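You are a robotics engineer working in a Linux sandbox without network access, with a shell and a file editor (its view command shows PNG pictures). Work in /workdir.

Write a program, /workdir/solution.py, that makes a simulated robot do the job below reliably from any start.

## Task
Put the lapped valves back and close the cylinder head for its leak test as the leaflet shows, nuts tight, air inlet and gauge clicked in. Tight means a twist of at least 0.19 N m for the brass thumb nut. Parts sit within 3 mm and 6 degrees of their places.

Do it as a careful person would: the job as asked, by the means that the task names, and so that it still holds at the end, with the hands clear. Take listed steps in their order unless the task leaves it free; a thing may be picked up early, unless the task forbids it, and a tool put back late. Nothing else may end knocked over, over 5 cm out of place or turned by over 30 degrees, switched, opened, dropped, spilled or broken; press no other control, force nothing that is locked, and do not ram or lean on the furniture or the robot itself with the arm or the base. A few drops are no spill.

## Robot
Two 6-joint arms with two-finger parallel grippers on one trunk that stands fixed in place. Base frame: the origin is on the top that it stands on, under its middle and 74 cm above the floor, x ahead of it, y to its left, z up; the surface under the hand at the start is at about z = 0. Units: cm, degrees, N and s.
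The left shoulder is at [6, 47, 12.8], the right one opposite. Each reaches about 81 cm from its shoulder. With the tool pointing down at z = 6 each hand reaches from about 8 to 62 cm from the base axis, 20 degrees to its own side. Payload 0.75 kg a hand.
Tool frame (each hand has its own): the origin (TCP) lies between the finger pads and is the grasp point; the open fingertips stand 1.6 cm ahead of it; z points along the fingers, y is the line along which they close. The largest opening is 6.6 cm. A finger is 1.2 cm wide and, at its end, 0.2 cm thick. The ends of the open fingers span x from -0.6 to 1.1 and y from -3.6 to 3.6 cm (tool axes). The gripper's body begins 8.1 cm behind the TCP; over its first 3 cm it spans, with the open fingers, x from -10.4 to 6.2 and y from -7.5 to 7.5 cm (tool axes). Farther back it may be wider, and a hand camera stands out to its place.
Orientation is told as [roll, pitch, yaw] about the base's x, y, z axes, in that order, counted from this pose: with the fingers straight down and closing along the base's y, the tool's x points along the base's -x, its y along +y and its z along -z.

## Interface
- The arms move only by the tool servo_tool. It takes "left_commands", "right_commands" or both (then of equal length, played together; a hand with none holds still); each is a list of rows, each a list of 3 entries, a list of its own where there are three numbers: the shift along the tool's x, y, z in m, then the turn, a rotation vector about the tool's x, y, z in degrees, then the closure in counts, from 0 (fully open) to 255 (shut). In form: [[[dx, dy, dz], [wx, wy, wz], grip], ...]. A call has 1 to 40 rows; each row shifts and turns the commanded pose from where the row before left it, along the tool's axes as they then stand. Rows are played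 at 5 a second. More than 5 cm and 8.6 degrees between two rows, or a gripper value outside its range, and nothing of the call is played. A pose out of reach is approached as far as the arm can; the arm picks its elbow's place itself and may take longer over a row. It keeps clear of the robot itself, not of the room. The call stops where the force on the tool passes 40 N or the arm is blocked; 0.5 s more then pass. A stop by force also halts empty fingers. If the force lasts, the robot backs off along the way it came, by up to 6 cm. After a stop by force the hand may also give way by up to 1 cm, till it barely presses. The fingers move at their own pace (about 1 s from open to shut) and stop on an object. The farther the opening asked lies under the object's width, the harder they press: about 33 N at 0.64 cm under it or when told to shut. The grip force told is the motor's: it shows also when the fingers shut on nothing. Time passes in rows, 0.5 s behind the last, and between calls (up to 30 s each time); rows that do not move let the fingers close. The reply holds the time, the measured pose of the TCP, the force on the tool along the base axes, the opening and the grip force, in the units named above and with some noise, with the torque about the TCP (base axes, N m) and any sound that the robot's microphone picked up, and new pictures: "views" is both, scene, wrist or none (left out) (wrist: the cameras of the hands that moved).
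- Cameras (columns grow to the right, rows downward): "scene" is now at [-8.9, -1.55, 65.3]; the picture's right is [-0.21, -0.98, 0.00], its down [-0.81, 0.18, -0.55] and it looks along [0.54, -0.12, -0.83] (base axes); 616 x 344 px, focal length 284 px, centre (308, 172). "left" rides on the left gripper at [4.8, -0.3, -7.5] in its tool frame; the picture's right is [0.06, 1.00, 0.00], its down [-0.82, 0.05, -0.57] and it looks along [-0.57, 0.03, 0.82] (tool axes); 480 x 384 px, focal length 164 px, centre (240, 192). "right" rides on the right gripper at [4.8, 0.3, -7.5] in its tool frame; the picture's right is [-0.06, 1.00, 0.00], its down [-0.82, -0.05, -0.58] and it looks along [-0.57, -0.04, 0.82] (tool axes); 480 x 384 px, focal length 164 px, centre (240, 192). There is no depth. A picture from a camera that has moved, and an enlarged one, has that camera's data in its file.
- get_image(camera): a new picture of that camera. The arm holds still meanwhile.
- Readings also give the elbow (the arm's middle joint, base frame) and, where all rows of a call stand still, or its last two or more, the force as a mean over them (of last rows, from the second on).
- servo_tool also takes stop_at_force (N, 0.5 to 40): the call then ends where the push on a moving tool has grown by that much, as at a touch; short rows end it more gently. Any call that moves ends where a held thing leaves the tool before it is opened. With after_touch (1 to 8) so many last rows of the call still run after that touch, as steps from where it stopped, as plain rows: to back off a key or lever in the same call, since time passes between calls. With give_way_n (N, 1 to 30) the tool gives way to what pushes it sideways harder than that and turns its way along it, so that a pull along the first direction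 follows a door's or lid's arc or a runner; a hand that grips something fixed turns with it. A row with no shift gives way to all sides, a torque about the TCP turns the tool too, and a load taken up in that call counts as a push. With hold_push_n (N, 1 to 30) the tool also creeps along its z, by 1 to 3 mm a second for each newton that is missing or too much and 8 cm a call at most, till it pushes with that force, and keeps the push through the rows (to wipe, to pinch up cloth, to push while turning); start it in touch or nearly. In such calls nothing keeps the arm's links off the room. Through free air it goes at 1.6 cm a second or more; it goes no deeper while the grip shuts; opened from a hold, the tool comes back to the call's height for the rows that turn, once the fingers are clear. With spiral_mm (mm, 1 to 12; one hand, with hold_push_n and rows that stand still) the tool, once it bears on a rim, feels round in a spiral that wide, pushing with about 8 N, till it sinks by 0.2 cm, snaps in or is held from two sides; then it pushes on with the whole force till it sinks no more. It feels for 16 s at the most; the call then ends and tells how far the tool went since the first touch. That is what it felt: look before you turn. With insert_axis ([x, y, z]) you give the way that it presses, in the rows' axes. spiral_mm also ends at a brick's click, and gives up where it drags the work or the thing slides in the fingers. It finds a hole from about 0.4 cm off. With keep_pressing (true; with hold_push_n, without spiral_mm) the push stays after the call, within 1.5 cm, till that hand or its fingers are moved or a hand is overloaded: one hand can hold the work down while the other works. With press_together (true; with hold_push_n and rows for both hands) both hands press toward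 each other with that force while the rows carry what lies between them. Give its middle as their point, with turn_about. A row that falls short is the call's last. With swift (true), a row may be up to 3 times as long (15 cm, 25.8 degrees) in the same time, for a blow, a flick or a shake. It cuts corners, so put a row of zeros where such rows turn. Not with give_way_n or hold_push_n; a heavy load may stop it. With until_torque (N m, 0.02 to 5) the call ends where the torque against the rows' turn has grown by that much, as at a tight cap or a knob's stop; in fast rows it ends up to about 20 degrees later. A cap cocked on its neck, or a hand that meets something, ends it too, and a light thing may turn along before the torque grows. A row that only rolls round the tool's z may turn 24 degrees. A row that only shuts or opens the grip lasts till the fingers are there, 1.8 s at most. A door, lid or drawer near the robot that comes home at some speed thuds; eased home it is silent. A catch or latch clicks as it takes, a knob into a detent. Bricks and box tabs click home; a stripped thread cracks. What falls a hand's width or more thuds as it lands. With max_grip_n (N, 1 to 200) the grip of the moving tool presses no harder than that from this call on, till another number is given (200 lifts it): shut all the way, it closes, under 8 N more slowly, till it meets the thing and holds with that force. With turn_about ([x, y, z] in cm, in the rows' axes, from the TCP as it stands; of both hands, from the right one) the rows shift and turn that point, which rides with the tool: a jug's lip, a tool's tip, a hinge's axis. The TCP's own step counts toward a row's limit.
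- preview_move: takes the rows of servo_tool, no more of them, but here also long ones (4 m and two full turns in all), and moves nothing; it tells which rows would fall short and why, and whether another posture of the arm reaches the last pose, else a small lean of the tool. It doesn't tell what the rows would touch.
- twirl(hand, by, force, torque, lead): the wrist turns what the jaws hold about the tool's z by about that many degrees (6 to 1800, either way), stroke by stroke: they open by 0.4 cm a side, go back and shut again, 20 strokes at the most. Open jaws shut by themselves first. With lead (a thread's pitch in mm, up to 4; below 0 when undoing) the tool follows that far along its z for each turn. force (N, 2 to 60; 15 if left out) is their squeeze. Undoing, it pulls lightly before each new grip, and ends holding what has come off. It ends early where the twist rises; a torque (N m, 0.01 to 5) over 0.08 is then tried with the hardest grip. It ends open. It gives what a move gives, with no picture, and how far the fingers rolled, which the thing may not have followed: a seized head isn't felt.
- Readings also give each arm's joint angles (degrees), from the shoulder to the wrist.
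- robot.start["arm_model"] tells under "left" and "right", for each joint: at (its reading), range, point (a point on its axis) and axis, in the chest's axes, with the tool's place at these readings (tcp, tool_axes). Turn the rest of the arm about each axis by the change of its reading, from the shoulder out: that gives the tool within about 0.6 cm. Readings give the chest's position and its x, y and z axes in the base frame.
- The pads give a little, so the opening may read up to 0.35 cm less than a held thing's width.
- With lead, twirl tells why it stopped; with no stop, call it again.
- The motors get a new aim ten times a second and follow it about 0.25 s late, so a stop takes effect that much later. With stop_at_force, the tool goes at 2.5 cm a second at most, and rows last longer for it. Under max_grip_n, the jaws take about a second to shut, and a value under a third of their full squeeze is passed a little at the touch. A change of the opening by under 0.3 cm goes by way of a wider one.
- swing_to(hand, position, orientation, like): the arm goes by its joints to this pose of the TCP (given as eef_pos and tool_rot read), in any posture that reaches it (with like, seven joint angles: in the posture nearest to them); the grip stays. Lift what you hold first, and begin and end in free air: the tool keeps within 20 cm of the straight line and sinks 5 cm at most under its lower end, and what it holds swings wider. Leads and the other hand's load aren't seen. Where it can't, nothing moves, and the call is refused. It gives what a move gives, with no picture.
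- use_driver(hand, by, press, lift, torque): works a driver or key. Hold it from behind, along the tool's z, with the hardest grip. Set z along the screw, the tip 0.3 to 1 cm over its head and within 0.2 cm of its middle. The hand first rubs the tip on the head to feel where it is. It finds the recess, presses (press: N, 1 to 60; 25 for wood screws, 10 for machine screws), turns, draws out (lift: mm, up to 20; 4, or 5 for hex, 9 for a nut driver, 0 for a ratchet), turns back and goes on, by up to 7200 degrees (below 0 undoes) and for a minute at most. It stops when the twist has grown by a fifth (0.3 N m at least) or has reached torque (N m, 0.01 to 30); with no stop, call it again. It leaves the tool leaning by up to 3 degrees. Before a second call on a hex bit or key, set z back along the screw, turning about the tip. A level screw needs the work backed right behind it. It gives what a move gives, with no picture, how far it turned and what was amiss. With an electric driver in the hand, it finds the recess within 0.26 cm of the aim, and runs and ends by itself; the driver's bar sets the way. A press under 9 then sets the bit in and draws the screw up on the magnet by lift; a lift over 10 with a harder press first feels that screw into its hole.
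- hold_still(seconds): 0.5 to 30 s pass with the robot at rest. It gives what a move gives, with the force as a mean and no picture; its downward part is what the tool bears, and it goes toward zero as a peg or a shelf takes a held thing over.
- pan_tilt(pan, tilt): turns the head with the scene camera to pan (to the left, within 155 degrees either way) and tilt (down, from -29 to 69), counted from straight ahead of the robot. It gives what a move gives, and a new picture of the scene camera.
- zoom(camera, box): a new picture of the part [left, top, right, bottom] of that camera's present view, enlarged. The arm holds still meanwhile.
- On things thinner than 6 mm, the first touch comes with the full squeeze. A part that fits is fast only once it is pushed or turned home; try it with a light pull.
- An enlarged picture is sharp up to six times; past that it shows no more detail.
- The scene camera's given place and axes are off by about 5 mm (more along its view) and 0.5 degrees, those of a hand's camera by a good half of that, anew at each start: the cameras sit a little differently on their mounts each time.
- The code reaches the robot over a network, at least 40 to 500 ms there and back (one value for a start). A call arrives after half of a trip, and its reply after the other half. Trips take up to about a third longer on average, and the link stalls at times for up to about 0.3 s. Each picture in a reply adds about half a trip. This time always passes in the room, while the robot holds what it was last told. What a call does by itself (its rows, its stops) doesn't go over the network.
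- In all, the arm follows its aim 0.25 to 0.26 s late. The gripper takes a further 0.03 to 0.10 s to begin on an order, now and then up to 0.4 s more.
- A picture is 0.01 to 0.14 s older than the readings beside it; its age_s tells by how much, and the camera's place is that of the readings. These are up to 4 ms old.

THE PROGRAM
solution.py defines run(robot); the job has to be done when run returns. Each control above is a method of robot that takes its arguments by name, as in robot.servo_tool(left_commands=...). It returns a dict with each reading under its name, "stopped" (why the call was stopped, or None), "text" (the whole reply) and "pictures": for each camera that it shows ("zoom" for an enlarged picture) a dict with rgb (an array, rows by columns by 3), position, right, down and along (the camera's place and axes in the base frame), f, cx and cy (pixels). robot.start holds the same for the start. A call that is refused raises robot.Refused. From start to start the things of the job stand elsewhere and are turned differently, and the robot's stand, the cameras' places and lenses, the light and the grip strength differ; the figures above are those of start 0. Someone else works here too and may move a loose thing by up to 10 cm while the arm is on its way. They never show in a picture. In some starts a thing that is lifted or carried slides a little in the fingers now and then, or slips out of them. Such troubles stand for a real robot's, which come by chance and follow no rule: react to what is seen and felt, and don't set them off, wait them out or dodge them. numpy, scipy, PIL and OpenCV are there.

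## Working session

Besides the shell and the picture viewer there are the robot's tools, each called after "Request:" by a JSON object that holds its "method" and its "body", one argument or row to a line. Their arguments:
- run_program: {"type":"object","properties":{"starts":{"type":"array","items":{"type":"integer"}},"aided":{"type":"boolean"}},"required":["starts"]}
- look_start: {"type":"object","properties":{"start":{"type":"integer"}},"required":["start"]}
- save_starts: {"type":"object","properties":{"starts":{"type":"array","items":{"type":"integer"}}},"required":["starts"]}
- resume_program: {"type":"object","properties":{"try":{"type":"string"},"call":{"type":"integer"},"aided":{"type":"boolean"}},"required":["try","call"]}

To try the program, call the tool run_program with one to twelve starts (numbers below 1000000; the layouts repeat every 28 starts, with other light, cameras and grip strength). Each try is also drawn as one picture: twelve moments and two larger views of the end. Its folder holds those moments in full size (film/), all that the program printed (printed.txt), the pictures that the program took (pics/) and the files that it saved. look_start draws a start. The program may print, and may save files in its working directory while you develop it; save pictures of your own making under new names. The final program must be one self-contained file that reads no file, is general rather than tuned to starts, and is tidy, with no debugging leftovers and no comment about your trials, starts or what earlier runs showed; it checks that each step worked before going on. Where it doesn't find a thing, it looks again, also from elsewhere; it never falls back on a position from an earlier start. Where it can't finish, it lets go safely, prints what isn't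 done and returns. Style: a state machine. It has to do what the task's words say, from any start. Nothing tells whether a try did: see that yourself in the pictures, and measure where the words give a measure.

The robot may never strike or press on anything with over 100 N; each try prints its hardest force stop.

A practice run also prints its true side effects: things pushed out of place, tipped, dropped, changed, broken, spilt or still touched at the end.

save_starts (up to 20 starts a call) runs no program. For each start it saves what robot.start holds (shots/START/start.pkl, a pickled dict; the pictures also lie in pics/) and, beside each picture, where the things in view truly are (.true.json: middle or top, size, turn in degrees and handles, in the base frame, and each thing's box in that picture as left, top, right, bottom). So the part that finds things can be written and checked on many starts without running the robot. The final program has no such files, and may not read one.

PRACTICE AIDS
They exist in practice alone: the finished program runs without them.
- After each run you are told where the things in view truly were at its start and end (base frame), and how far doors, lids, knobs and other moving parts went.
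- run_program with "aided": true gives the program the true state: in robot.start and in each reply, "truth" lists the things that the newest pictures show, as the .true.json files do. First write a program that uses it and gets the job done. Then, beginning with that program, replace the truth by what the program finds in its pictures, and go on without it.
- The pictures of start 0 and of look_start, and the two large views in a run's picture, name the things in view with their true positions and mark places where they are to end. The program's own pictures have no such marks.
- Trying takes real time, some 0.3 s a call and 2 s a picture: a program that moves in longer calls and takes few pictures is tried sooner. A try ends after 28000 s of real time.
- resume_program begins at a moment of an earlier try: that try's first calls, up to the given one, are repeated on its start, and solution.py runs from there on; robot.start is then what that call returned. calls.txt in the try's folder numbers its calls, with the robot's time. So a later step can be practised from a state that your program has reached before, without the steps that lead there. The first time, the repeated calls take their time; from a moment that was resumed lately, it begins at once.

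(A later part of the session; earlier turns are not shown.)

```bash
cd /workdir; cat src/90_job.py
```

```text
# --------------------------------------------------------------------------------------------
# The job, as a state machine
# --------------------------------------------------------------------------------------------

SURVEY_ANGLES = [(-18, 54), (-34, 50), (0, 50)]
MOST_ROUNDS, MOST_TROUBLES = 45, 8
OFFSETS = [(0, 0), (0, 0), (0.1, 0), (-0.1, 0), (0, 0.1), (0, -0.1), (0.13, 0.13), (-0.13, -0.13), (0.13, -0.13), (-0.13, 0.13)]
STROKE_END, NUT_OPEN, NUT_SOFT, NUT_FINGERTIPS = 160, 3.0, 2.0, 2.3
SEATED_TWIST, TIGHT_TWIST, AIMED_TWIST = 0.15, 0.27, 0.32

State = enum.Enum("State", "SURVEY CALIBRATE CHOOSE SEARCH APPROACH GRASP CARRY SET_DOWN INSERT SCREW TIGHTEN "
                           "CLICK RELEASE VERIFY PRESS RECOVER FINISH END")


class Job:
    """Each state is a method that does one step, checks it, and returns the next state."""

    def __init__(self, robot):
        self.robot, self.bench, self.dice = robot, Bench(), np.random.default_rng(1)
        self.hands = [Hand(robot, "right"), Hand(robot, "left")]
        self.hand, self.todo = self.hands[0], list(SEATS)
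        self.plan = self.load = self.target = self.release_height = None
        self.rounds = self.troubles = self.misses = self.strokes = 0
        self.on_stud = False

    def run(self):
        state = State.SURVEY
        while state is not State.END:
            try:
                state = getattr(self, state.name.lower())()
            except (Interrupted, self.robot.Refused) as trouble:
                print(f"{state.name.lower()}: {trouble}")
                self.troubles += 1
                self.hand.wariness += 0.15 * ("out of reach" in str(trouble))
                giving_up = self.troubles > MOST_TROUBLES or self.bench.head is None
                state = State.END if state is State.FINISH else State.FINISH if giving_up else State.RECOVER
        print("Not done: " + ", ".join(seat.name for seat in self.todo) if self.todo else "All parts are fitted.")

    # ---- Helpers

    def go(self, q):
        margin = UNCALIBRATED * (self.hand.white is None)
        self.hand.follow(route(self.hand, q, self.bench.obstacles(margin=margin), self.load))

    def park(self):
        self.hand.grip = 0
        if np.abs(self.hand.q - PARKED[self.hand.side]).max() > 5:
            self.go(PARKED[self.hand.side])

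    def use(self, hand):
        if hand is not self.hand:
            self.park()
            self.hand = hand

    def holding(self):
        return self.load is not None and self.hand.gap > 0.5 * self.plan.hold.width - 0.05

    def check_load(self):
        if not self.holding():
            raise Interrupted(f"the {self.load.kind.name} has left the fingers")

    def height(self):
        """How far the load's foot is above its place."""
        return apply(self.hand.tool, self.load.pose[:3, 3])[2] - self.target[2, 3]

    def tool_for(self, offset):
        """The tool pose that has the load this far off its place; a round one keeps its spin."""
        place, now = shifted(self.target, offset), self.hand.tool @ self.load.pose
        if self.load.kind.round:
            place = pose(place[:3, 3], turn_between(now[:3, 2], place[:3, 2]) @ now[:3, :3])
        return place @ self.load.into

    def lower_to(self, height, offset=(0, 0)):
        self.hand.line(self.tool_for([*offset, height]), 0.5, learn=False)

    def forget(self, thing):
        """The thing is not where it was taken to be: look round there next."""
        self.bench.loose.remove(thing)
        self.bench.mistakes.append((thing.kind, thing.middle))
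        if thing.merit > 0.45:
            self.bench.lose(thing.middle, 12)
        else:
            self.bench.suspect(thing.middle, 8, 0.3)
        return State.SEARCH

    # ---- Finding out where things are

    def survey(self):
        for hand in self.hands:
            hand.follow(between(hand.q, PARKED[hand.side], 6))
        found = any(survey_scene(self.robot, self.bench, pan, tilt) for pan, tilt in SURVEY_ANGLES)
        return State.CALIBRATE if found else State.FINISH

    def calibrate(self):
        calibration, first = Calibration(self.hand, self.bench), self.hand is self.hands[0]
        if calibration.run() or calibration.run():
            return State.SEARCH if first else State.CHOOSE
        if first:
            return State.FINISH
        self.hands.remove(self.hand)
        return State.CHOOSE

    def search(self):
        self.use(self.hands[0])
        look_over(self.hand, self.bench, self.bench.most_doubtful(), self.dice)
        return State.CHOOSE

    def choose(self):
        """Pick the part for the next seat, the hand for it and the hold."""
        self.rounds += 1
        if not self.todo or self.rounds > MOST_ROUNDS:
            return State.FINISH
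        if self.hands[0].white is None:
            return State.CALIBRATE
        seats = [seat for seat in self.todo if seat is self.todo[0] or seat.kind in VALVES]
        options = [(thing, seat) for seat in seats for thing in self.bench.candidates(seat.kind)
                   if thing.merit > (0.36 if thing.near or self.rounds > 3 else 0.44)]
        plans = [direct_plan(self.hands, thing, seat, self.bench.head, self.bench.obstacles(thing), 2 * DETOUR)
                 for thing, seat in options]
        self.plan = cheapest(plans) or cheapest(plan_for(self.hands, thing, seat, self.bench) for thing, seat in options)
        if self.plan is None:
            for thing, _ in options:
                self.bench.suspect(thing.middle, 6, 3)
            return State.SEARCH
        self.use(self.plan.hand)
        return State.APPROACH if self.hand.white is not None else State.CALIBRATE

    # ---- Taking a part

    def approach(self):
        """Bring the open fingers round the part, looking at it twice on the way."""
        hand, bench, thing, hold = self.hand, self.bench, self.plan.thing, self.plan.hold
        hand.grip = 0
        self.go(hand.joints_for(backed(thing.pose @ hold.tool, LOOK_BACK)))
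        view, seen = see_part(hand, bench, thing)
        if seen is None:
            return self.forget(thing)
        planned = take_cost(hand, thing, hold, bench.obstacles(thing))
        as_expected = seen.kind is thing.kind and angle_between(seen.pose[:3, 2], thing.pose[:3, 2]) < 12
        bench.correct(thing, seen)
        if not as_expected or take_cost(hand, thing, hold, bench.obstacles(thing)) > planned + 2:
            return State.CHOOSE
        hand.grip = counts(open_gap(hold.width))
        jutting = FINGER_END - apply(inverse(hold.tool), thing.kind.corners)[:, 2].min()
        hand.reach(backed(thing.pose @ hold.tool, np.clip(jutting + 0.8, 2.0, 3.2)), 0.3)
        if not see_part_again(hand, bench, thing, view):
            hand.line(backed(hand.tool, 3))
            return self.forget(thing)
        hand.reach(thing.pose @ hold.tool, 0.3, 1.2)
        return State.GRASP

    def grasp(self):
        hand, thing, hold = self.hand, self.plan.thing, self.plan.hold
        hand.set_gap(0)
        for seat in self.todo:
            if thing.kind in VALVES and seat.kind in VALVES and abs(hand.gap + 0.15 - seat.kind.grips[0][2]) < 0.12:
                self.plan.seat = seat if self.plan.seat in SEATS else self.plan.seat
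                thing.kind, hold.width = seat.kind, seat.kind.grips[0][2]
        if not -min(0.42, 0.6 * hold.width) < hand.gap - hold.width < 0.15:
            hand.set_gap(open_gap(hold.width))
            hand.line(backed(hand.tool, 4))
            return self.forget(thing)
        inside = inverse(hand.tool) @ thing.pose
        self.load = Thing(thing.kind, shifted(inside, -EY * apply(inside, hold.centre)[1]))
        self.bench.loose.remove(thing)
        self.misses = 0
        hand.line(lifted(hand.tool), 1.2, learn=False)
        self.check_load()
        see_load(hand, self.load, hold)
        return State.CARRY

    def carry(self):
        """Bring the part over its seat, and measure both."""
        hand, bench, load, plan = self.hand, self.bench, self.load, self.plan
        place = bench.head @ plan.seat.pose
        cost, spin, self.release_height = best_fitting(hand, plan.seat, load.into, plan.hold.width, bench.head,
                                                       bench.obstacles())
        if plan.seat in SEATS and (cost > BARRED + 4 or self.misses >= len(OFFSETS)):
            plan.seat = way_station(bench, hand, load, plan.hold.width)
            return State.CARRY
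        tool = place @ flat(0, 0, 0, spin) @ load.into
        tool = shifted(tool, EZ * plan.seat.look)
        aside = 8 * tool[:3, 1] + 0.5 * EZ if plan.seat.kind is PLATES and plan.seat in SEATS else 0 * EZ
        aside = max((aside, aside * [-1, -1, 1]), key=lambda shift: min(joint_margin(hand.joints_for(shifted(tool, shift))), 12))
        self.go(hand.joints_for(shifted(tool, aside)))
        self.check_load()
        see_load(hand, load, plan.hold)
        if plan.seat not in SEATS:
            self.target = place
            return State.SET_DOWN
        _, head = see_head(hand, bench, Thing(load.kind, hand.tool @ load.pose))
        self.target = head @ bench.place_of(plan.seat)
        if aside.any():
            hand.line(tool)
        return State.INSERT

    def set_down(self):
        """Put the part on the bench, to take it again with a better hold."""
        hand, load = self.hand, self.load
        self.lower_to(-0.15)
        hand.set_gap(open_gap(self.plan.hold.width))
        self.bench.loose.append(Thing(load.kind, shifted(hand.tool @ load.pose, -EZ * self.height()), 0.9, True))
        self.load = None
        hand.line(backed(hand.tool, 4), 1.5)
        return State.CHOOSE

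    # ---- Fitting it

    def insert(self):
        """Line the part up and feel whether it goes in; if not, lift it and try a little to one side."""
        hand, load, seat = self.hand, self.load, self.plan.seat
        foot, offset = load.pose[:3, 3], OFFSETS[self.misses]
        hand.reach(self.tool_for([*offset, seat.hover]), 0.35, 1.2)
        hand.trim(foot, self.target[:3, 3] + [*offset, seat.entry], 0.09 if load.kind in VALVES else 0.045)
        self.check_load()
        for push in (self.height() - seat.entry + 0.6, 0.4):
            hand.sink(foot, push)
            if self.height() < seat.entry - (0.22 if load.kind is NUTS else 0.35):
                return {NUTS: State.SCREW, INLETS: State.CLICK, GAUGES: State.CLICK}.get(load.kind, State.RELEASE)
        return self.miss()

    def miss(self):
        self.misses += 1
        self.hand.line(self.tool_for([0, 0, self.plan.seat.look]), 1.0, learn=False)
        return State.CARRY

    def screw(self):
        """Run the nut down in strokes of the wrist, with a grip so soft that it slips at the seat."""
        hand = self.hand
        if not self.on_stud:
            self.on_stud, self.load, self.strokes, self.misses = True, None, 0, 0
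            hand.roll(min(STROKE_END - hand.q[5], 200), 0)
        while self.strokes < 10:
            self.regrip_nut()
            self.strokes += 1
            try:
                hand.roll(STROKE_END - hand.command[5], NUT_SOFT, until_torque=SEATED_TWIST)
            except Interrupted as stop:
                if "torque" not in str(stop):
                    raise
                return State.TIGHTEN
            if hand.gap < NUT_SOFT + 0.1:
                self.on_stud = False
                return State.RELEASE
            if hand.twist > SEATED_TWIST + 0.05:
                return State.TIGHTEN
        return State.TIGHTEN

    def regrip_nut(self):
        """Let the nut go, wind the wrist back and centre it over the stud."""
        hand = self.hand
        hand.roll(-STROKE_END - hand.command[5], NUT_OPEN, learn=True)
        centred = pose(self.target[:3, 3] + EZ * (NUT_FINGERTIPS + FINGER_END),
                       turn_between(hand.tool[:3, 2], -EZ) @ hand.tool[:3, :3])
        error = difference(hand.tool, centred)
        if np.linalg.norm(error[:2]) > 0.13 or abs(error[2]) > 0.2 or np.linalg.norm(error[3:]) > 1.5:
            hand.line(centred)

    def tighten(self):
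        """Turn on in small steps with the hardest grip till the twist is enough.

        Where the pads slip over the knurl the twist rises and falls, so its peak is what counts.
        """
        hand, peak = self.hand, 0.0
        if hand.q[5] > STROKE_END - 35 or self.misses:
            self.regrip_nut()
        start = hand.tool[:3, 3]
        for _ in range(10):
            hand.roll(3.5, 0)
            if hand.twist > max(peak, TIGHT_TWIST) - 0.03:
                again = [self.robot.hold_still(seconds=0.5)[hand.side + "_torque"][2] for _ in range(3)]
                peak = max(peak, np.mean(again + [hand.twist]))
            if peak > AIMED_TWIST or np.linalg.norm(hand.tool[:3, 3] - start) > 0.35:
                break
        self.misses += 1
        if peak > (AIMED_TWIST if self.misses < 2 else TIGHT_TWIST):
            self.on_stud = False
            return State.RELEASE
        self.strokes = min(self.strokes, 8)
        return State.FINISH if self.misses > 5 else State.TIGHTEN if peak > 0 else State.SCREW

    def click(self):
        """Push the part home till its catch is heard."""
        self.hand.heard = ""
        for height in (0.2, -0.3, -0.6, -0.9, -1.2):
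            self.lower_to(height)
            if "snap" in self.hand.heard or "click" in self.hand.heard:
                return State.RELEASE
        return self.miss()

    def release(self):
        hand = self.hand
        if self.load is not None and self.load.kind not in (INLETS, GAUGES):
            self.lower_to(self.release_height - 0.15 * (self.load.kind is PLATES))
            if self.height() > self.release_height + 0.45:
                self.lower_to(self.release_height - 0.3)
            if self.height() > self.release_height + 0.45:
                return self.miss()
        self.load, self.misses, hand.heard = None, 0, ""
        hand.set_gap(min(self.plan.hold.width + 0.7, FULL_GAP))
        hand.line(shifted(backed(hand.tool, 2.5), EZ * 1.5), 1.5, learn=False)
        return State.VERIFY

    def verify(self):
        """Look whether the part sits in its place."""
        hand, bench, seat = self.hand, self.bench, self.plan.seat
        place = bench.place_of(seat)
        placed, share = see_fitted(hand, bench, seat.kind, place, seat.entry + 0.4)
        if share < 0.2:
            bench.lose(bench.head[:3, 3], 18)
            return State.CHOOSE
        if placed[2, 3] - place[2, 3] > 0.3 and self.misses < 2:
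            return State.PRESS
        bench.fitted.append(Thing(seat.kind, place if seat.kind.round else flat(*placed[:2, 3], place[2, 3], heading(placed[:, 0]))))
        bench.name_valves()
        self.todo.remove(seat)
        self.rounds = self.troubles = 0
        print(f"Fitted: {seat.name}")
        return State.CHOOSE

    def press(self):
        """Push a part that has stuck on its way down."""
        self.misses += 1
        return State.VERIFY

    # ---- Trouble, and the end

    def recover(self):
        """Get clear after a move that was stopped, and go on from what the hand then holds."""
        hand = self.hand
        hand.note(self.robot.hold_still(seconds=0.5), False)
        if self.on_stud:
            return State.SCREW
        if self.holding():
            self.misses += 1
            hand.line(shifted(hand.tool, 1.5 * EZ), learn=False)
            return State.CARRY
        if self.load is not None:
            self.bench.lose(hand.tool[:3, 3], 11)
            self.load = None
        hand.set_gap(open_gap(max(hand.gap, 0)))
        hand.line(lifted(hand.tool), learn=False)
        return State.CHOOSE

    def finish(self):
        """Lay down whatever is still held, and take the hands clear."""
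        if self.holding():
            self.plan.seat = way_station(self.bench, self.hand, self.load, self.plan.hold.width)
            self.carry()
            self.set_down()
        if self.bench.head is not None:
            self.load = None
            self.hand.set_gap(open_gap(max(self.hand.gap, 0)))
            self.park()
        return State.END


def run(robot):
    Job(robot).run()
```

```bash
cd /workdir; cat src/10_geometry.py src/20_arm.py
```

```text
import collections
import enum
import itertools

import cv2
import numpy as np
from scipy import ndimage
from scipy.optimize import least_squares
from scipy.spatial.transform import Rotation

# --------------------------------------------------------------------------------------------
# Geometry. Lengths are in cm, angles in degrees; a pose is a 4 x 4 matrix.
# --------------------------------------------------------------------------------------------

EX, EY, EZ = np.eye(3)
TOOL_DOWN = np.diag([-1.0, 1.0, -1.0])


def unit(v):
    v = np.asarray(v, float)
    return v / np.maximum(np.linalg.norm(v, axis=-1, keepdims=True), 1e-12)


def turn(vector):
    """Rotation matrix of a rotation vector."""
    return cv2.Rodrigues(np.radians(np.asarray(vector, float)))[0]


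def turn_of(matrix):
    """Rotation vector of a rotation matrix."""
    return Rotation.from_matrix(matrix[:3, :3]).as_rotvec(degrees=True)


def turn_between(a, b):
    """Smallest rotation that takes direction a to direction b."""
    axis = np.cross(unit(a), unit(b))
    if np.linalg.norm(axis) < 1e-9:
        axis = np.cross(a, EX if abs(unit(a)[0]) < 0.9 else EY)
    return turn(unit(axis) * angle_between(a, b))


def angle_between(a, b):
    return float(np.degrees(np.arccos(np.clip(unit(a) @ unit(b), -1, 1))))


def wrap(angle):
    return (angle + 180.0) % 360.0 - 180.0


def heading(v):
    return float(np.degrees(np.arctan2(v[1], v[0])))


def level(angle):
    """Level direction with this heading."""
    return np.array([np.cos(np.radians(angle)), np.sin(np.radians(angle)), 0.0])


def pose(position=(0, 0, 0), rotation=None):
    result = np.eye(4)
    result[:3, 3] = position
    if rotation is not None:
        result[:3, :3] = rotation
    return result


def inverse(a):
    return pose(-a[:3, :3].T @ a[:3, 3], a[:3, :3].T)


def apply(a, points):
    return np.asarray(points, float) @ a[:3, :3].T + a[:3, 3]


def shifted(a, shift):
    return pose(shift) @ a


def nudged(a, step):
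    """The pose moved by step[:3] and turned by step[3:], both along its own axes."""
    return a @ pose(step[:3], turn(step[3:]))


def difference(a, b):
    """The step that nudges pose a into pose b."""
    d = inverse(a) @ b
    return np.r_[d[:3, 3], turn_of(d)]


def flat(x, y, z, yaw):
    return pose([x, y, z], turn(EZ * yaw))
# --------------------------------------------------------------------------------------------
# The arms
# --------------------------------------------------------------------------------------------

SHOULDERS = {"left": np.array([6.0, 47.0, 12.8]), "right": np.array([6.0, -47.0, 12.8])}
MOUNTS = {"left": pose([4.752, -0.277, -7.449], turn([-28.081, -26.451, 83.616])),
          "right": pose([4.745, 0.293, -7.526], turn([-26.878, -28.518, 90.198]))}
UPPER_ARM, FOREARM, WRIST_TO_TCP = np.array([6.0, 0.0, 30.0]), 30.0, 19.974
JOINT_RANGE = np.array([[-170, -100, 14, -170, 12, -170], [170, 66, 172, 170, 122, 170]], float)
FULL_GAP = 6.6


def forward(side, q):
    """Tool pose for the six joint angles."""
    upper = turn(EZ * q[0]) @ turn(EY * q[1])
    fore = upper @ turn(EY * q[2])
    tool = fore @ turn(EZ * q[3]) @ turn(EY * q[4]) @ turn(EZ * q[5])
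    return pose(SHOULDERS[side] + upper @ UPPER_ARM + fore[:, 2] * FOREARM + tool[:, 2] * WRIST_TO_TCP, tool)


def backward(side, tool):
    """Joint angles for a tool pose; a wrist out of reach gives the stretched arm."""
    wrist = tool[:3, 3] - tool[:3, 2] * WRIST_TO_TCP - SHOULDERS[side]
    out, upper = np.hypot(wrist[0], wrist[1]), np.linalg.norm(UPPER_ARM)
    bend = np.arccos(np.clip((wrist @ wrist - upper ** 2 - FOREARM ** 2) / (2 * upper * FOREARM), -1, 1))
    lean = np.arctan2(out, wrist[2]) - np.arctan2(FOREARM * np.sin(bend), upper + FOREARM * np.cos(bend))
    crook = np.arctan2(UPPER_ARM[0], UPPER_ARM[2])
    q = np.degrees([np.arctan2(wrist[1], wrist[0]), lean - crook, bend + crook])
    m = (turn(EZ * q[0]) @ turn(EY * (q[1] + q[2]))).T @ tool[:3, :3]
    return np.r_[q, np.degrees([np.arctan2(m[1, 2], m[0, 2]), np.arccos(np.clip(m[2, 2], -1, 1)),
                                np.arctan2(m[2, 1], -m[2, 0])])]


def joint_margin(q):
    """Degrees left to the nearest limit; below 0 the pose is out of reach."""
    return float(min((q - JOINT_RANGE[0]).min(), (JOINT_RANGE[1] - q).min()))


def counts(gap):
    """The grip value for an opening."""
    return int(np.clip(round(255 * (1 - gap / FULL_GAP) + 2), 0, 255)) if gap < FULL_GAP else 0


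def read_pose(reply, side):
    rotation = Rotation.from_euler("xyz", reply[side + "_tool_rot"], degrees=True).as_matrix()
    return pose(reply[side + "_eef_pos"], rotation @ TOOL_DOWN)


class Interrupted(Exception):
    """A move was stopped or fell short."""


class Hand:
    """One arm. Poses are true ones: the readings are corrected by what calibration has found.

    Each joint sticks till its command leads by a certain lag, which is added to the commands.
    Every move tells a little about three things for each joint: the lag's middle, its half width,
    and where the command itself lies, which is not told and is lost when a move is stopped.
    """

    LAG = np.array([[0.0, -0.7, -0.45, 0.0, 0.0, 0.0], [0.2, 0.6, 0.45, 0.3, 0.25, 0.3]]).T
    LOADED = np.array([0.1, 1.0, 0.7, 0.2, 0.3, 0.05])

    def __init__(self, robot, side):
        self.robot, self.side = robot, side
        self.errors = np.zeros(19)
        self.grip, self.heard, self.white, self.wariness = 0, "", None, 0.0
        self.reply = robot.start
        self.q = backward(side, read_pose(robot.start, side))
        self.lag = self.LAG.copy()
        self.command = self.q + self.lag[:, 0]
        self.doubt = np.array([np.diag([0.2 * load, 0.5 * width, width]) ** 2 for load, width in zip(self.LOADED, self.LAG[:, 1])])
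        self.way, self.run_up = np.zeros(6), np.zeros(6)

    def true_joints(self, q, errors=None):
        errors = self.errors if errors is None else errors
        upper, fore = np.sin(np.radians([q[1] + 11.3, q[1] + q[2]]))
        tool = np.sin(np.radians(q[1] + q[2] + q[4]))
        sag = np.array([0, errors[6] * upper + errors[7] * fore, errors[8] * fore, 0, errors[9] * tool, 0])
        return q + errors[:6] + sag

    def links(self, q):
        """Points along the upper arm and the forearm."""
        q = self.true_joints(q)
        upper = turn(EZ * q[0]) @ turn(EY * q[1])
        shoulder = SHOULDERS[self.side] + self.errors[16:]
        elbow = shoulder + upper @ UPPER_ARM
        wrist = elbow + upper @ turn(EY * q[2])[:, 2] * FOREARM
        return np.vstack([np.linspace(shoulder, elbow, 9)[3:], np.linspace(elbow, wrist, 12)])

    def joints_for(self, tool):
        wanted = backward(self.side, shifted(tool, -self.errors[16:]))
        q = wanted
        for _ in range(3):
            q = q + wanted - self.true_joints(q)
        return q

    def mount(self, errors=None):
        return nudged(MOUNTS[self.side], (self.errors if errors is None else errors)[10:16])

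    def picture_joints(self, picture):
        return backward(self.side, camera_pose(picture) @ inverse(MOUNTS[self.side]))

    def tool_at(self, q, errors=None):
        errors = self.errors if errors is None else errors
        return shifted(forward(self.side, self.true_joints(q, errors)), errors[16:])

    @property
    def tool(self):
        return self.tool_at(self.q)

    @property
    def gap(self):
        return self.reply[self.side + "_finger_gap"]

    @property
    def force(self):
        return np.array(self.reply[self.side + "_force"])

    @property
    def twist(self):
        """Torque with which the hand turns clockwise, seen from above."""
        return self.reply[self.side + "_torque"][2]

    def note(self, reply, learn=True):
        q = backward(self.side, read_pose(reply, self.side))
        moved = q - self.q
        self.reply, self.q = reply, q
        travel = np.abs(moved[1:3]).sum()
        self.doubt[:, 0, 0] += self.LOADED ** 2 * ((0.006 * travel) ** 2 + 4e-4)
        self.doubt[:, 2, 2] += min(self.doubt[:, 2, 2].max() * (np.abs(moved[:5]).max() / 120) ** 2, 1.0)
        for j in np.flatnonzero(learn & (self.way != 0) & ((moved * self.way > 0.12) | (self.run_up > 2.5))):
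            h = np.array([1.0, self.way[j], -1.0])
            surprise = self.command[j] - q[j] - h[:2] @ self.lag[j]
            spread = h @ self.doubt[j] @ h + 0.1 ** 2
            gain = self.doubt[j] @ h / (spread * max(1.0, abs(surprise) / (3 * np.sqrt(spread))))
            self.lag[j] += gain[:2] * surprise
            self.command[j] += gain[2] * surprise
            self.doubt[j] -= np.outer(gain, h @ self.doubt[j])
        self.run_up = np.zeros(6)

    def lose_track(self):
        """After a call that moved the command by itself, take it to lie where the arm rests."""
        middle, width = self.lag.T
        reset = "now the measured one" in self.reply["text"]
        self.command = self.q + (np.clip(0, middle - width, middle + width) if reset else middle)
        self.doubt[:, 2, 2] += np.array([0.7, 0.7, 0.7, 1.0, 1.0, 3.0]) ** 2
        self.way = np.zeros(6)

    def send(self, rows, command, learn, **options):
        """Play rows that take the command to these joint angles."""
        reply = self.robot.servo_tool(**{self.side + "_commands": rows}, **options)
        short = "out of reach" in reply["text"]
        self.command = command.copy()
        self.heard += reply["text"].partition("heard:")[2].partition("\n")[0]
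        self.note(reply, learn and not (short or reply["stopped"]))
        if short or reply["stopped"]:
            missed = np.linalg.norm(difference(forward(self.side, self.q), forward(self.side, command - self.lag[:, 0]))[:3])
            self.lose_track()
            if reply["stopped"] or missed > 1.0:
                raise Interrupted(reply["stopped"] or "out of reach")

    def play(self, commands, learn=True):
        """Send joint commands as rows."""
        rows, reached = [], [self.command]
        for q in commands:
            start = reached[-1]
            step = difference(forward(self.side, start), forward(self.side, q))
            parts = int(max(np.linalg.norm(step[:3]) / 4.5, np.linalg.norm(step[3:]) / 7.8)) + 1
            for here in np.linspace(start, q, parts + 1)[1:]:
                step = difference(forward(self.side, reached[-1]), forward(self.side, here))
                rows.append([(step[:3] / 100).tolist(), step[3:].tolist(), self.grip])
                reached.append(here)
        for first in range(0, len(rows), 40):
            self.send(rows[first:first + 40], reached[min(first + 40, len(rows))], learn and first + 40 >= len(rows))

    def roll(self, angle, gap, learn=False, **options):
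        """Set the fingers, then turn the last joint alone."""
        self.grip, count = counts(gap), int(abs(angle) / 23.9) + 1
        rows = [[[0, 0, 0], [0, 0, float(part)], self.grip] for part in [0] + [angle / count] * count]
        self.way = np.eye(6)[5] * np.sign(angle)
        self.send(rows, self.command + np.eye(6)[5] * angle, learn, **options)

    def follow(self, path, **options):
        """Follow joint angles, leading each joint by its lag in the way that it has to go."""
        commands, before, lead = [], self.q, self.command - self.q
        self.way, self.run_up = np.zeros(6), np.zeros(6)
        for q in path:
            going = np.abs(q - before) > 0.05
            self.run_up = np.where(going, self.run_up * (self.way == np.sign(q - before)) + np.abs(q - before), self.run_up)
            self.way = np.where(going, np.sign(q - before), self.way)
            lead = np.where(going, self.lag[:, 0] + self.way * self.lag[:, 1], lead)
            before = np.where(going, q, before)
            commands.append(before + lead)
        self.play(commands, **options)

    def line(self, target, speed=2.5, **options):
        """Move straight to a pose, by so many cm a row."""
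        start = self.tool
        step = difference(start, target)
        count = int(max(np.linalg.norm(step[:3]) / speed, np.linalg.norm(step[3:]) / (2.5 * speed))) + 1
        self.follow([self.joints_for(nudged(start, step * k / count)) for k in range(1, count + 1)], **options)

    def reach(self, target, within, speed=2.5):
        """Move straight to a pose, and correct till the TCP is near enough to it."""
        for _ in range(3):
            self.line(target, speed)
            error = difference(self.tool, target)
            if np.linalg.norm(error[:3]) < within and np.linalg.norm(error[3:]) < 6 * within:
                break

    def slopes(self, point):
        """How far a point of the tool goes for a degree of each joint."""
        here = apply(self.tool, point)
        return np.array([apply(self.tool_at(self.q + 0.1 * step), point) - here for step in np.eye(6)]).T / 0.1

    def inch(self, change, **options):
        """Turn some joints a little; the others are left to stick where they are."""
        way = np.sign(change)
        fresh = self.q + change + self.lag[:, 0] + 0.85 * way * self.lag[:, 1]
        onward = self.command + change
        command = np.where(way == 0, self.command, np.where(way == self.way, onward, fresh))
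        self.way = np.where(way == 0, self.way, way)
        self.play([command], **options)

    def trim(self, point, goal, within):
        """Bring a point of the tool to where the shoulder alone will sink it to a goal.

        The joints move in jerks of about a millimetre, so it may take several tries.
        """
        way_down = self.slopes(point)[:, 1]
        onto_level = np.c_[np.eye(2), -way_down[:2] / way_down[2]]
        for _ in range(10):
            error = onto_level @ (goal - apply(self.tool, point))
            if np.linalg.norm(error) <= within:
                break
            slopes = onto_level @ self.slopes(point)
            joints = next((c for c in ([0, 4], [0, 2]) if np.linalg.svd(slopes[:, c])[1][-1] > 0.17), [0, 2])
            change = np.zeros(6)
            change[joints] = np.linalg.lstsq(slopes[:, joints], error, rcond=0.05)[0]
            self.inch(change * (np.abs(change) * np.linalg.norm(slopes, axis=0) > 0.55 * within))

    def sink(self, point, depth):
        """Lower a point of the tool by the shoulder alone, which leaves the other joints as trimmed."""
        self.inch(np.eye(6)[1] * -depth / self.slopes(point)[2, 1], learn=False)

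    def set_gap(self, gap):
        self.grip = counts(gap)
        self.play([self.command], learn=False)
```

```bash
cd /workdir; cat src/50_kinds.py src/55_bench.py
```

```text
# --------------------------------------------------------------------------------------------
# Kinds of things and the ways to hold them
# --------------------------------------------------------------------------------------------

MOST_TILT = 57


class Hold:
    """A grip: the tool's pose in the thing's frame, the width between the pads, and a cost."""

    def __init__(self, centre, across, lean, depth, pad, width, cost):
        """The pads meet centre at x = pad, depth cm from their ends; the tool leans from the thing's axis."""
        rotation = turn(EZ * (across - 90)) @ TOOL_DOWN @ turn(EY * lean)
        self.tool = pose(centre - rotation @ [pad, 0, FINGER_END - depth], rotation)
        self.centre, self.width, self.cost, self.lean = centre, width, cost, lean
        self.style = (tuple(centre), lean, depth)


class Kind:
    """A sort of thing.

    colour: its tint, or for a thing of several colours a list of (points, normals, tint).
    tilts: the ways it can lie on the bench, each with how readily such a sighting is believed.
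    grips: (centre, heading of the line between the pads or None for any, width, cost).
    depths: how far the fingers may reach past a grip's centre, the best first.
    """

    def __init__(self, name, shape, colour=None, tilts=None, count=1, grips=(), depths=()):
        self.name, self.shape, self.tilts, self.count = name, shape, tilts or {0: 1}, count
        self.grips, self.depths = grips, depths
        self.round = isinstance(shape, Lathe)
        self.corners = np.vstack(shape.hulls())
        self.middle = (self.corners.min(0) + self.corners.max(0)) / 2
        self.radius = float(np.linalg.norm(self.corners - self.middle, axis=1).max())
        cloud = np.random.default_rng(0).uniform(self.corners.min(0), self.corners.max(0), (3000, 3))
        depth = shape.distance(cloud)
        self.inside = cloud[depth < -0.08][:24]
        self.skin = np.vstack([self.corners, cloud[np.abs(depth + 0.04) < 0.08][:int(25 * self.radius)]])
        self.patches = colour if isinstance(colour, list) else [(self.inside, None, colour)]

    def lying(self, tilt):
        """Its pose on the bench at this tilt, with its middle over the origin."""
        rotation = turn(EY * tilt)
        lowest = (self.corners @ rotation.T)[:, 2].min()
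        return pose(-(rotation @ self.middle) * [1, 1, 0] - EZ * lowest, rotation)

    def holds(self, placed, leans, pad, grips):
        """The holds that come from above on a thing that lies like this."""
        up = placed[2, :3]
        anyhow = np.arange(0, 360, 15)
        if abs(up[2]) < 0.97:
            anyhow = heading(np.cross(EZ, up)) + np.add.outer((0, 180), (0, -7, 7, -15, 15, -27, 27)).ravel()
        for centre, across, width, cost in self.grips[:grips]:
            for line, lean in itertools.product(anyhow if across is None else (across, across + 180), leans):
                tilt = angle_between(turn(EZ * (line - 90)) @ TOOL_DOWN @ turn(EY * lean)[:, 2], -up)
                for rank, depth in enumerate(self.depths if tilt < MOST_TILT else ()):
                    extra = 0.4 * rank + (tilt / 50) ** 2 + 3 * (level(line) @ up) ** 2
                    yield Hold(np.array(centre, float), line, lean, depth, pad, width, cost + extra)


def axis_grips(*grips):
    return [((0, 0, height), None, width, cost) for height, width, cost in grips]


Tint = collections.namedtuple("Tint", "hue spread saturation value", defaults=(0, 180, (-1, 2), (-1, 9)))
STEEL, WOOD = Tint(saturation=(-1, 0.3)), Tint(36, 10, (0.33, 0.6))
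WHITE, BLACK = Tint(saturation=(-1, 0.22), value=(0.7, 9)), Tint(value=(-1, 0.45))
BRASS, YELLOW = Tint(38, 11, (0.54, 2)), Tint(43, 10, (0.66, 2))
RED, BLUE = Tint(9, 13, (0.5, 2)), Tint(217, 18, (0.38, 2))
AROUND = np.array([level(angle) for angle in range(0, 360, 20)])
GAUGE_FACES = [(AROUND + 5 * EZ, 0 * AROUND + EZ, WHITE), (2.085 * AROUND + 4 * EZ, AROUND, BLACK),
               (1.6 * AROUND + 3.18 * EZ, 0 * AROUND - EZ, BLACK)]

STEM_GRIPS = axis_grips((4.4, 0.49, 0.8), (2.9, 0.49, 1.6), (1.4, 0.49, 2.4))
LARGE = Kind("large valve", LARGE_VALVE, STEEL, {81.5: 1}, 1, axis_grips((6.7, 2.49, 0)) + STEM_GRIPS, (0.8, 0.55, 0.3))
SMALL = Kind("small valve", SMALL_VALVE, STEEL, {83: 1}, 1, axis_grips((6.7, 2.09, 0)) + STEM_GRIPS, (0.7, 0.5, 0.3))
DOWELS = Kind("dowel", DOWEL, STEEL, {0: 1, 90: 1}, 2, axis_grips((1.55, 1.2, 0), (1.0, 1.2, 1)), (0.45, 0.3, 0.15))
SEALS = Kind("seal", SEAL, RED, {0: 1}, 1, [((0.2, 4.63, 0.15), 90, 3.93, 0), ((3.63, 0.4, 0.15), 0, 1.95, 0.5),
                                            ((-3.38, 0.4, 0.15), 0, 1.5, 0.8), ((0, -3.43, 0.15), 90, 1.55, 1.5)],
             (0.45, 0.1))
PLATES = Kind("plate", PLATE, BLUE, {0: 1}, 1, [((0.2, 0.6, 2.2), 0, 2.3, 0), ((0.2, 0, 2.2), 90, 5.6, 1.5)], (0.65, 0.3))
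NUTS = Kind("thumb nut", NUT, BRASS, {0: 1, 90: 0.95, 180: 0.95}, 4, axis_grips((2.6, 2.4, 0), (0.9, 1.7, 1.5)),
            (0.55, 0.3))
INLETS = Kind("air inlet", INLET, YELLOW, {0: 1, 90: 0.95}, 1, axis_grips((2.4, 1.39, 0)), (0.7, 0.45, 0.25))
GAUGES = Kind("gauge", GAUGE, GAUGE_FACES, {0: 1.1, 62: 1.25, 90: 1.25, 180: 1}, 1,
              axis_grips((4.05, 4.2, 0), (2.2, 1.35, 1.5)), (0.8, 0.4))
VALVES = (LARGE, SMALL)
PARTS = [LARGE, SMALL, DOWELS, SEALS, PLATES, NUTS, INLETS, GAUGES]
BOARDS = [Kind("nut board", NUT_BOARD, WOOD), Kind("valve block", VALVE_BLOCK, WOOD),
          Kind("roller board", ROLLER_BOARD, WOOD), Kind("bulb board", BULB_BOARD, WOOD)]
DECKS, CASTINGS, STUDS_KIND = Kind("deck", HEAD), Kind("cylinder head", CASTING), Kind("stud", STUD)
ARM_BASES, SHOULDER_KIND = Kind("arm base", ARM_BASE), Kind("shoulder", SHOULDER_BODY)
MASTS, MAST_FEET = Kind("mast", MAST), Kind("mast foot", MAST_FOOT)


class Thing:
    """A thing of some kind somewhere. Its merit tells how sure that is; near, if a hand has seen it."""

    def __init__(self, kind, placed, merit=1.0, near=False):
        self.kind, self.merit, self.near = kind, merit, near
        self.move_to(placed)

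    def move_to(self, placed):
        self.pose, self.into, self.middle = placed, inverse(placed), apply(placed, self.kind.middle)

    @property
    def tilt(self):
        return angle_between(self.pose[:3, 2], EZ)

    @property
    def belief(self):
        return self.kind.tilts[min(self.kind.tilts, key=lambda tilt: abs(tilt - self.tilt))]

    @property
    def corners(self):
        return apply(self.pose, self.kind.corners)

    def distance(self, points):
        return self.kind.shape.distance(apply(self.into, points))

    def hulls(self):
        return [apply(self.pose, hull) for hull in self.kind.shape.hulls()]
# --------------------------------------------------------------------------------------------
# The bench: what stands where, and ways for the arms between it
# --------------------------------------------------------------------------------------------

WORK_AREA = (-4.0, 61.0, -68.0, 38.0)
LEAFLET_FOOT, LEAFLET_SLOPE, LEAFLET_TOP = 54.6, 0.3, 27.5
UNSEEN_HEIGHT, TALLEST_PART, UNCALIBRATED = 6.5, 5.2, 2.5
ROBOT_FEET = [Thing(ARM_BASES, pose(at * [1, 1, 0])) for at in SHOULDERS.values()] + [Thing(MASTS, pose())]
ROBOT_BODIES = [Thing(SHOULDER_KIND, pose(at * [1, 1, 0])) for at in SHOULDERS.values()] + [Thing(MAST_FEET, pose())]
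PARKED = {"right": np.array([-40, -22, 88, 0, 110, 0.0]), "left": np.array([25, -22, 88, 0, 110, 0.0])}


class Bench:
    """All that is known of the bench. Fitted things have their poses in the head's frame.

    doubt tells for each of a grid of spots how likely an unknown part is to lie there;
    losses are the places round which a part has gone missing.
    """

    def __init__(self):
        self.head = None
        self.boards, self.loose, self.fitted, self.mistakes, self.losses = [], [], [], [], []
        self.leaflets = np.array(WORK_AREA[2:]), np.full(2, LEAFLET_FOOT)
        x, y = np.meshgrid(np.arange(-2, 56, 2.0), np.arange(-66, 36, 2.0))
        self.spots = np.stack([x, y, np.ones_like(x)], -1)
        self.doubt = np.ones_like(x)

    def fixed(self):
        """The head with all that is on it."""
        return ([Thing(CASTINGS, self.head)] + [Thing(STUDS_KIND, self.head @ pose([x, y, 0])) for x, y in STUDS]
                + [Thing(thing.kind, self.head @ thing.pose) for thing in self.fitted])

    def obstacles(self, without=None, margin=0.0):
        parts = [thing for kind in PARTS for thing in self.candidates(kind) if thing is not without]
        return Obstacles(self.fixed() + self.boards + parts, self.leaflets, margin)

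    def assembly(self):
        return Group([HEAD] + [(thing.kind.shape, thing.pose) for thing in self.fitted if thing.kind not in VALVES],
                     [UNDER_DECK])

    def missing(self, kind):
        return kind.count - sum(thing.kind is kind for thing in self.fitted)

    def candidates(self, kind):
        """The likeliest loose things of a kind, no more than there can be."""
        things = sorted((thing for thing in self.loose if thing.kind is kind), key=lambda thing: -thing.merit)
        return things[:self.missing(kind)]

    def name_valves(self):
        """From afar the valves look alike: the likelier one keeps its name, the other gets the one left."""
        names = [kind for kind in VALVES if self.missing(kind)]
        for thing in sorted((t for t in self.loose if t.kind in VALVES), key=lambda t: -t.merit)[:len(names)]:
            thing.kind = thing.kind if thing.kind in names else names[0]
            names.remove(thing.kind)

    def correct(self, thing, seen):
        """Take over what a close look has found; the scene camera erred alike on the things round about."""
        shift = (seen.middle - thing.middle) * [1, 1, 0]
        if not thing.near and np.linalg.norm(shift) < 1.2:
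            for other in self.loose + self.boards:
                if not other.near and np.linalg.norm(other.middle - thing.middle) < 14:
                    other.move_to(shifted(other.pose, 0.8 * shift))
        thing.kind, thing.merit, thing.near = seen.kind, 0.5 + seen.merit, True
        thing.move_to(seen.pose)
        self.name_valves()

    def place_of(self, seat):
        """A seat's pose in the head's frame; the ports go with the plate as it has come to lie."""
        plates = [thing.pose for thing in self.fitted if thing.kind is PLATES and seat.kind in (INLETS, GAUGES)]
        return shifted(plates[0], -EZ * plates[0][2, 3]) @ seat.pose if plates else seat.pose

    def support(self, point):
        """Height of the board under a point, or that of the bench top."""
        column = np.c_[np.tile(point[:2], (70, 1)), np.arange(70) * 0.05]
        return max([0.0] + [column[board.distance(column) < 0.02, 2].max(initial=0) for board in self.boards])

    def solids(self):
        return [Thing(CASTINGS, self.head)] + ROBOT_BODIES

    def hides(self, points, eye):
        """Which points the head or the robot hides from an eye."""
        return np.any([solid.kind.shape.blocks(apply(solid.into, points), apply(solid.into, eye)) for solid in self.solids()], 0)

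    def possible(self, points):
        """Where a part may be: on this job's stretch of the bench or near a loss, and not inside anything."""
        x, y, _ = points.T
        near = [(x > 1) & (np.abs(y - self.head[1, 3]) < 39)] + [np.hypot(x - at[0], y - at[1]) < 16 for at in self.losses]
        return (np.any(near, 0) & (x < np.interp(y, *self.leaflets) + 1.5)
                & (np.min([solid.distance(points) for solid in self.solids()], 0) > 0))

    def suspect(self, point, radius, weight):
        self.doubt += weight * (np.linalg.norm(self.spots[..., :2] - point[:2], axis=-1) < radius)

    def lose(self, point, radius):
        self.losses.append(point)
        self.suspect(point, radius, 2.0)
        self.suspect(point, 2.5 * radius, 0.3)

    def most_doubtful(self):
        """The middle of the stretch of bench where a look promises most."""
        spots = self.spots.reshape(-1, 3)
        possible = self.possible(spots)
        doubt = cv2.GaussianBlur(self.doubt * possible.reshape(self.doubt.shape), (0, 0), 2.5, borderType=cv2.BORDER_CONSTANT)
        return spots[np.argmax(doubt.ravel() * possible)] * [1, 1, 0]


class Obstacles:
    """What the arms keep clear of, by an extra margin while an arm is not calibrated."""

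    def __init__(self, things, leaflets, margin=0.0):
        self.things, self.leaflets, self.margin = things, leaflets, margin

    def leaflet_distance(self, points):
        x, y, z = points.T
        return corner_distance((np.interp(y, *self.leaflets) + LEAFLET_SLOPE * z - x) * 0.95, z - LEAFLET_TOP)

    def clearance(self, points, pads, floor=0.0):
        """Least distance from padded points to the bench top, the leaflets and the things; 2.5 at most."""
        least = min(2.5, (np.minimum(points[:, 2] - floor, self.leaflet_distance(points)) - pads).min())
        return nearest(points, pads, self.things, least)

    def arm_clearance(self, hand, q, gap, load=None, floor=0.0):
        """Clearance of an arm at these joint angles; load is a thing with its pose in the tool frame."""
        carried = np.zeros((0, 3)) if load is None else apply(load.pose, load.kind.skin)
        gripper, links = np.vstack([finger_points(gap), carried, HAND_POINTS]), hand.links(q)
        pads = np.r_[np.zeros(len(gripper) - len(HAND_POINTS)), np.full(len(HAND_POINTS), 0.4)]
        free = self.clearance(np.vstack([apply(hand.tool_at(q), gripper), links]),
                              np.r_[pads, np.full(len(links), 3.5)] + self.margin, floor)
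        return nearest(apply(forward(hand.side, q), gripper), pads + hand.wariness, ROBOT_FEET, free)


def nearest(points, pads, things, least):
    """Distance from padded points to the nearest of the things, if under least."""
    low, high = points.min(0) - pads.max(), points.max(0) + pads.max()
    for thing in things:
        reach = thing.kind.radius + least
        if np.linalg.norm(np.clip(thing.middle, low, high) - thing.middle) < reach:
            near = np.linalg.norm(points - thing.middle, axis=1) - pads < reach
            least = min(least, (thing.distance(points[near]) - pads[near]).min()) if near.any() else least
    return float(least)


def raised(hand, q, slant):
    """Joint angles on a way up, at first with a slant: straight while that is in reach, then by the shoulder."""
    way = [q]
    for k in range(12):
        tool = hand.tool_at(way[-1])
        onward = hand.joints_for(shifted(tool, 2 * unit(EZ + slant * (k < 4))))
        if joint_margin(onward) < min(4, joint_margin(q)) or np.abs(onward - way[-1]).max() > 12:
            out = np.linalg.norm((tool[:3, 3] - SHOULDERS[hand.side])[:2])
            onward = way[-1] - np.eye(6)[1] * np.degrees(2.0 / max(out, 20))
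        way.append(onward)
    return way


def between(a, b, pace=4.0):
    """Joint angles from a to b, the tool going by about pace cm from one to the next."""
    sweep_length = np.abs(b - a) @ [0.8, 0.8, 0.6, 0.35, 0.35, 0.0]
    count = int(max(sweep_length * 0.7 / pace, np.abs(b - a)[3:].sum() / 7.5)) + 1
    return list(np.linspace(a, b, count + 1)[1:])


def route(hand, goal, obstacles, load=None):
    """A way in joint angles that rises, crosses over everything and comes down."""
    gap = hand.gap if load is not None else FULL_GAP

    def free(q, floor):
        return obstacles.arm_clearance(hand, q, gap, load, floor)

    def climb(q):
        back = -hand.tool_at(q)[:3, 2] * [1, 1, 0]
        ways = []
        for slant in [0 * EZ, back, 3 * back] + [0.7 * level(angle) for angle in range(0, 360, 60)]:
            way = raised(hand, q, slant)
            ways.append((min(free(p, -9) + 0.1 * k for k, p in enumerate(way[1:9])) - 0.3 * np.linalg.norm(slant), way))
            if ways[-1][0] > 0.8:
                break
        way = max(ways, key=lambda entry: entry[0])[1]
        return way, next((k for k, p in enumerate(way) if free(p, UNSEEN_HEIGHT) > 1.2), len(way) - 1)

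    (up, first), (down, last) = climb(hand.q), climb(goal)
    for more in (0, 1, 2, 4, 6, 9, 12):
        a, b = min(first + more, len(up) - 1), min(last + more, len(down) - 1)
        if all(free(q, UNSEEN_HEIGHT - 1) > 1.0 for q in between(up[a], down[b], 2.5)):
            return up[1:a + 1] + between(up[a], down[b]) + down[:b][::-1]
    a, b = min(first + 3, len(up) - 1), min(last + 3, len(down) - 1)
    stops = [up[a]] + [np.r_[q[0], -25, 85, 0, 100, q[5]] for q in (hand.q, goal)] + [down[b]]
    return up[1:a + 1] + [q for start, end in zip(stops, stops[1:]) for q in between(start, end)] + down[:b][::-1]
```

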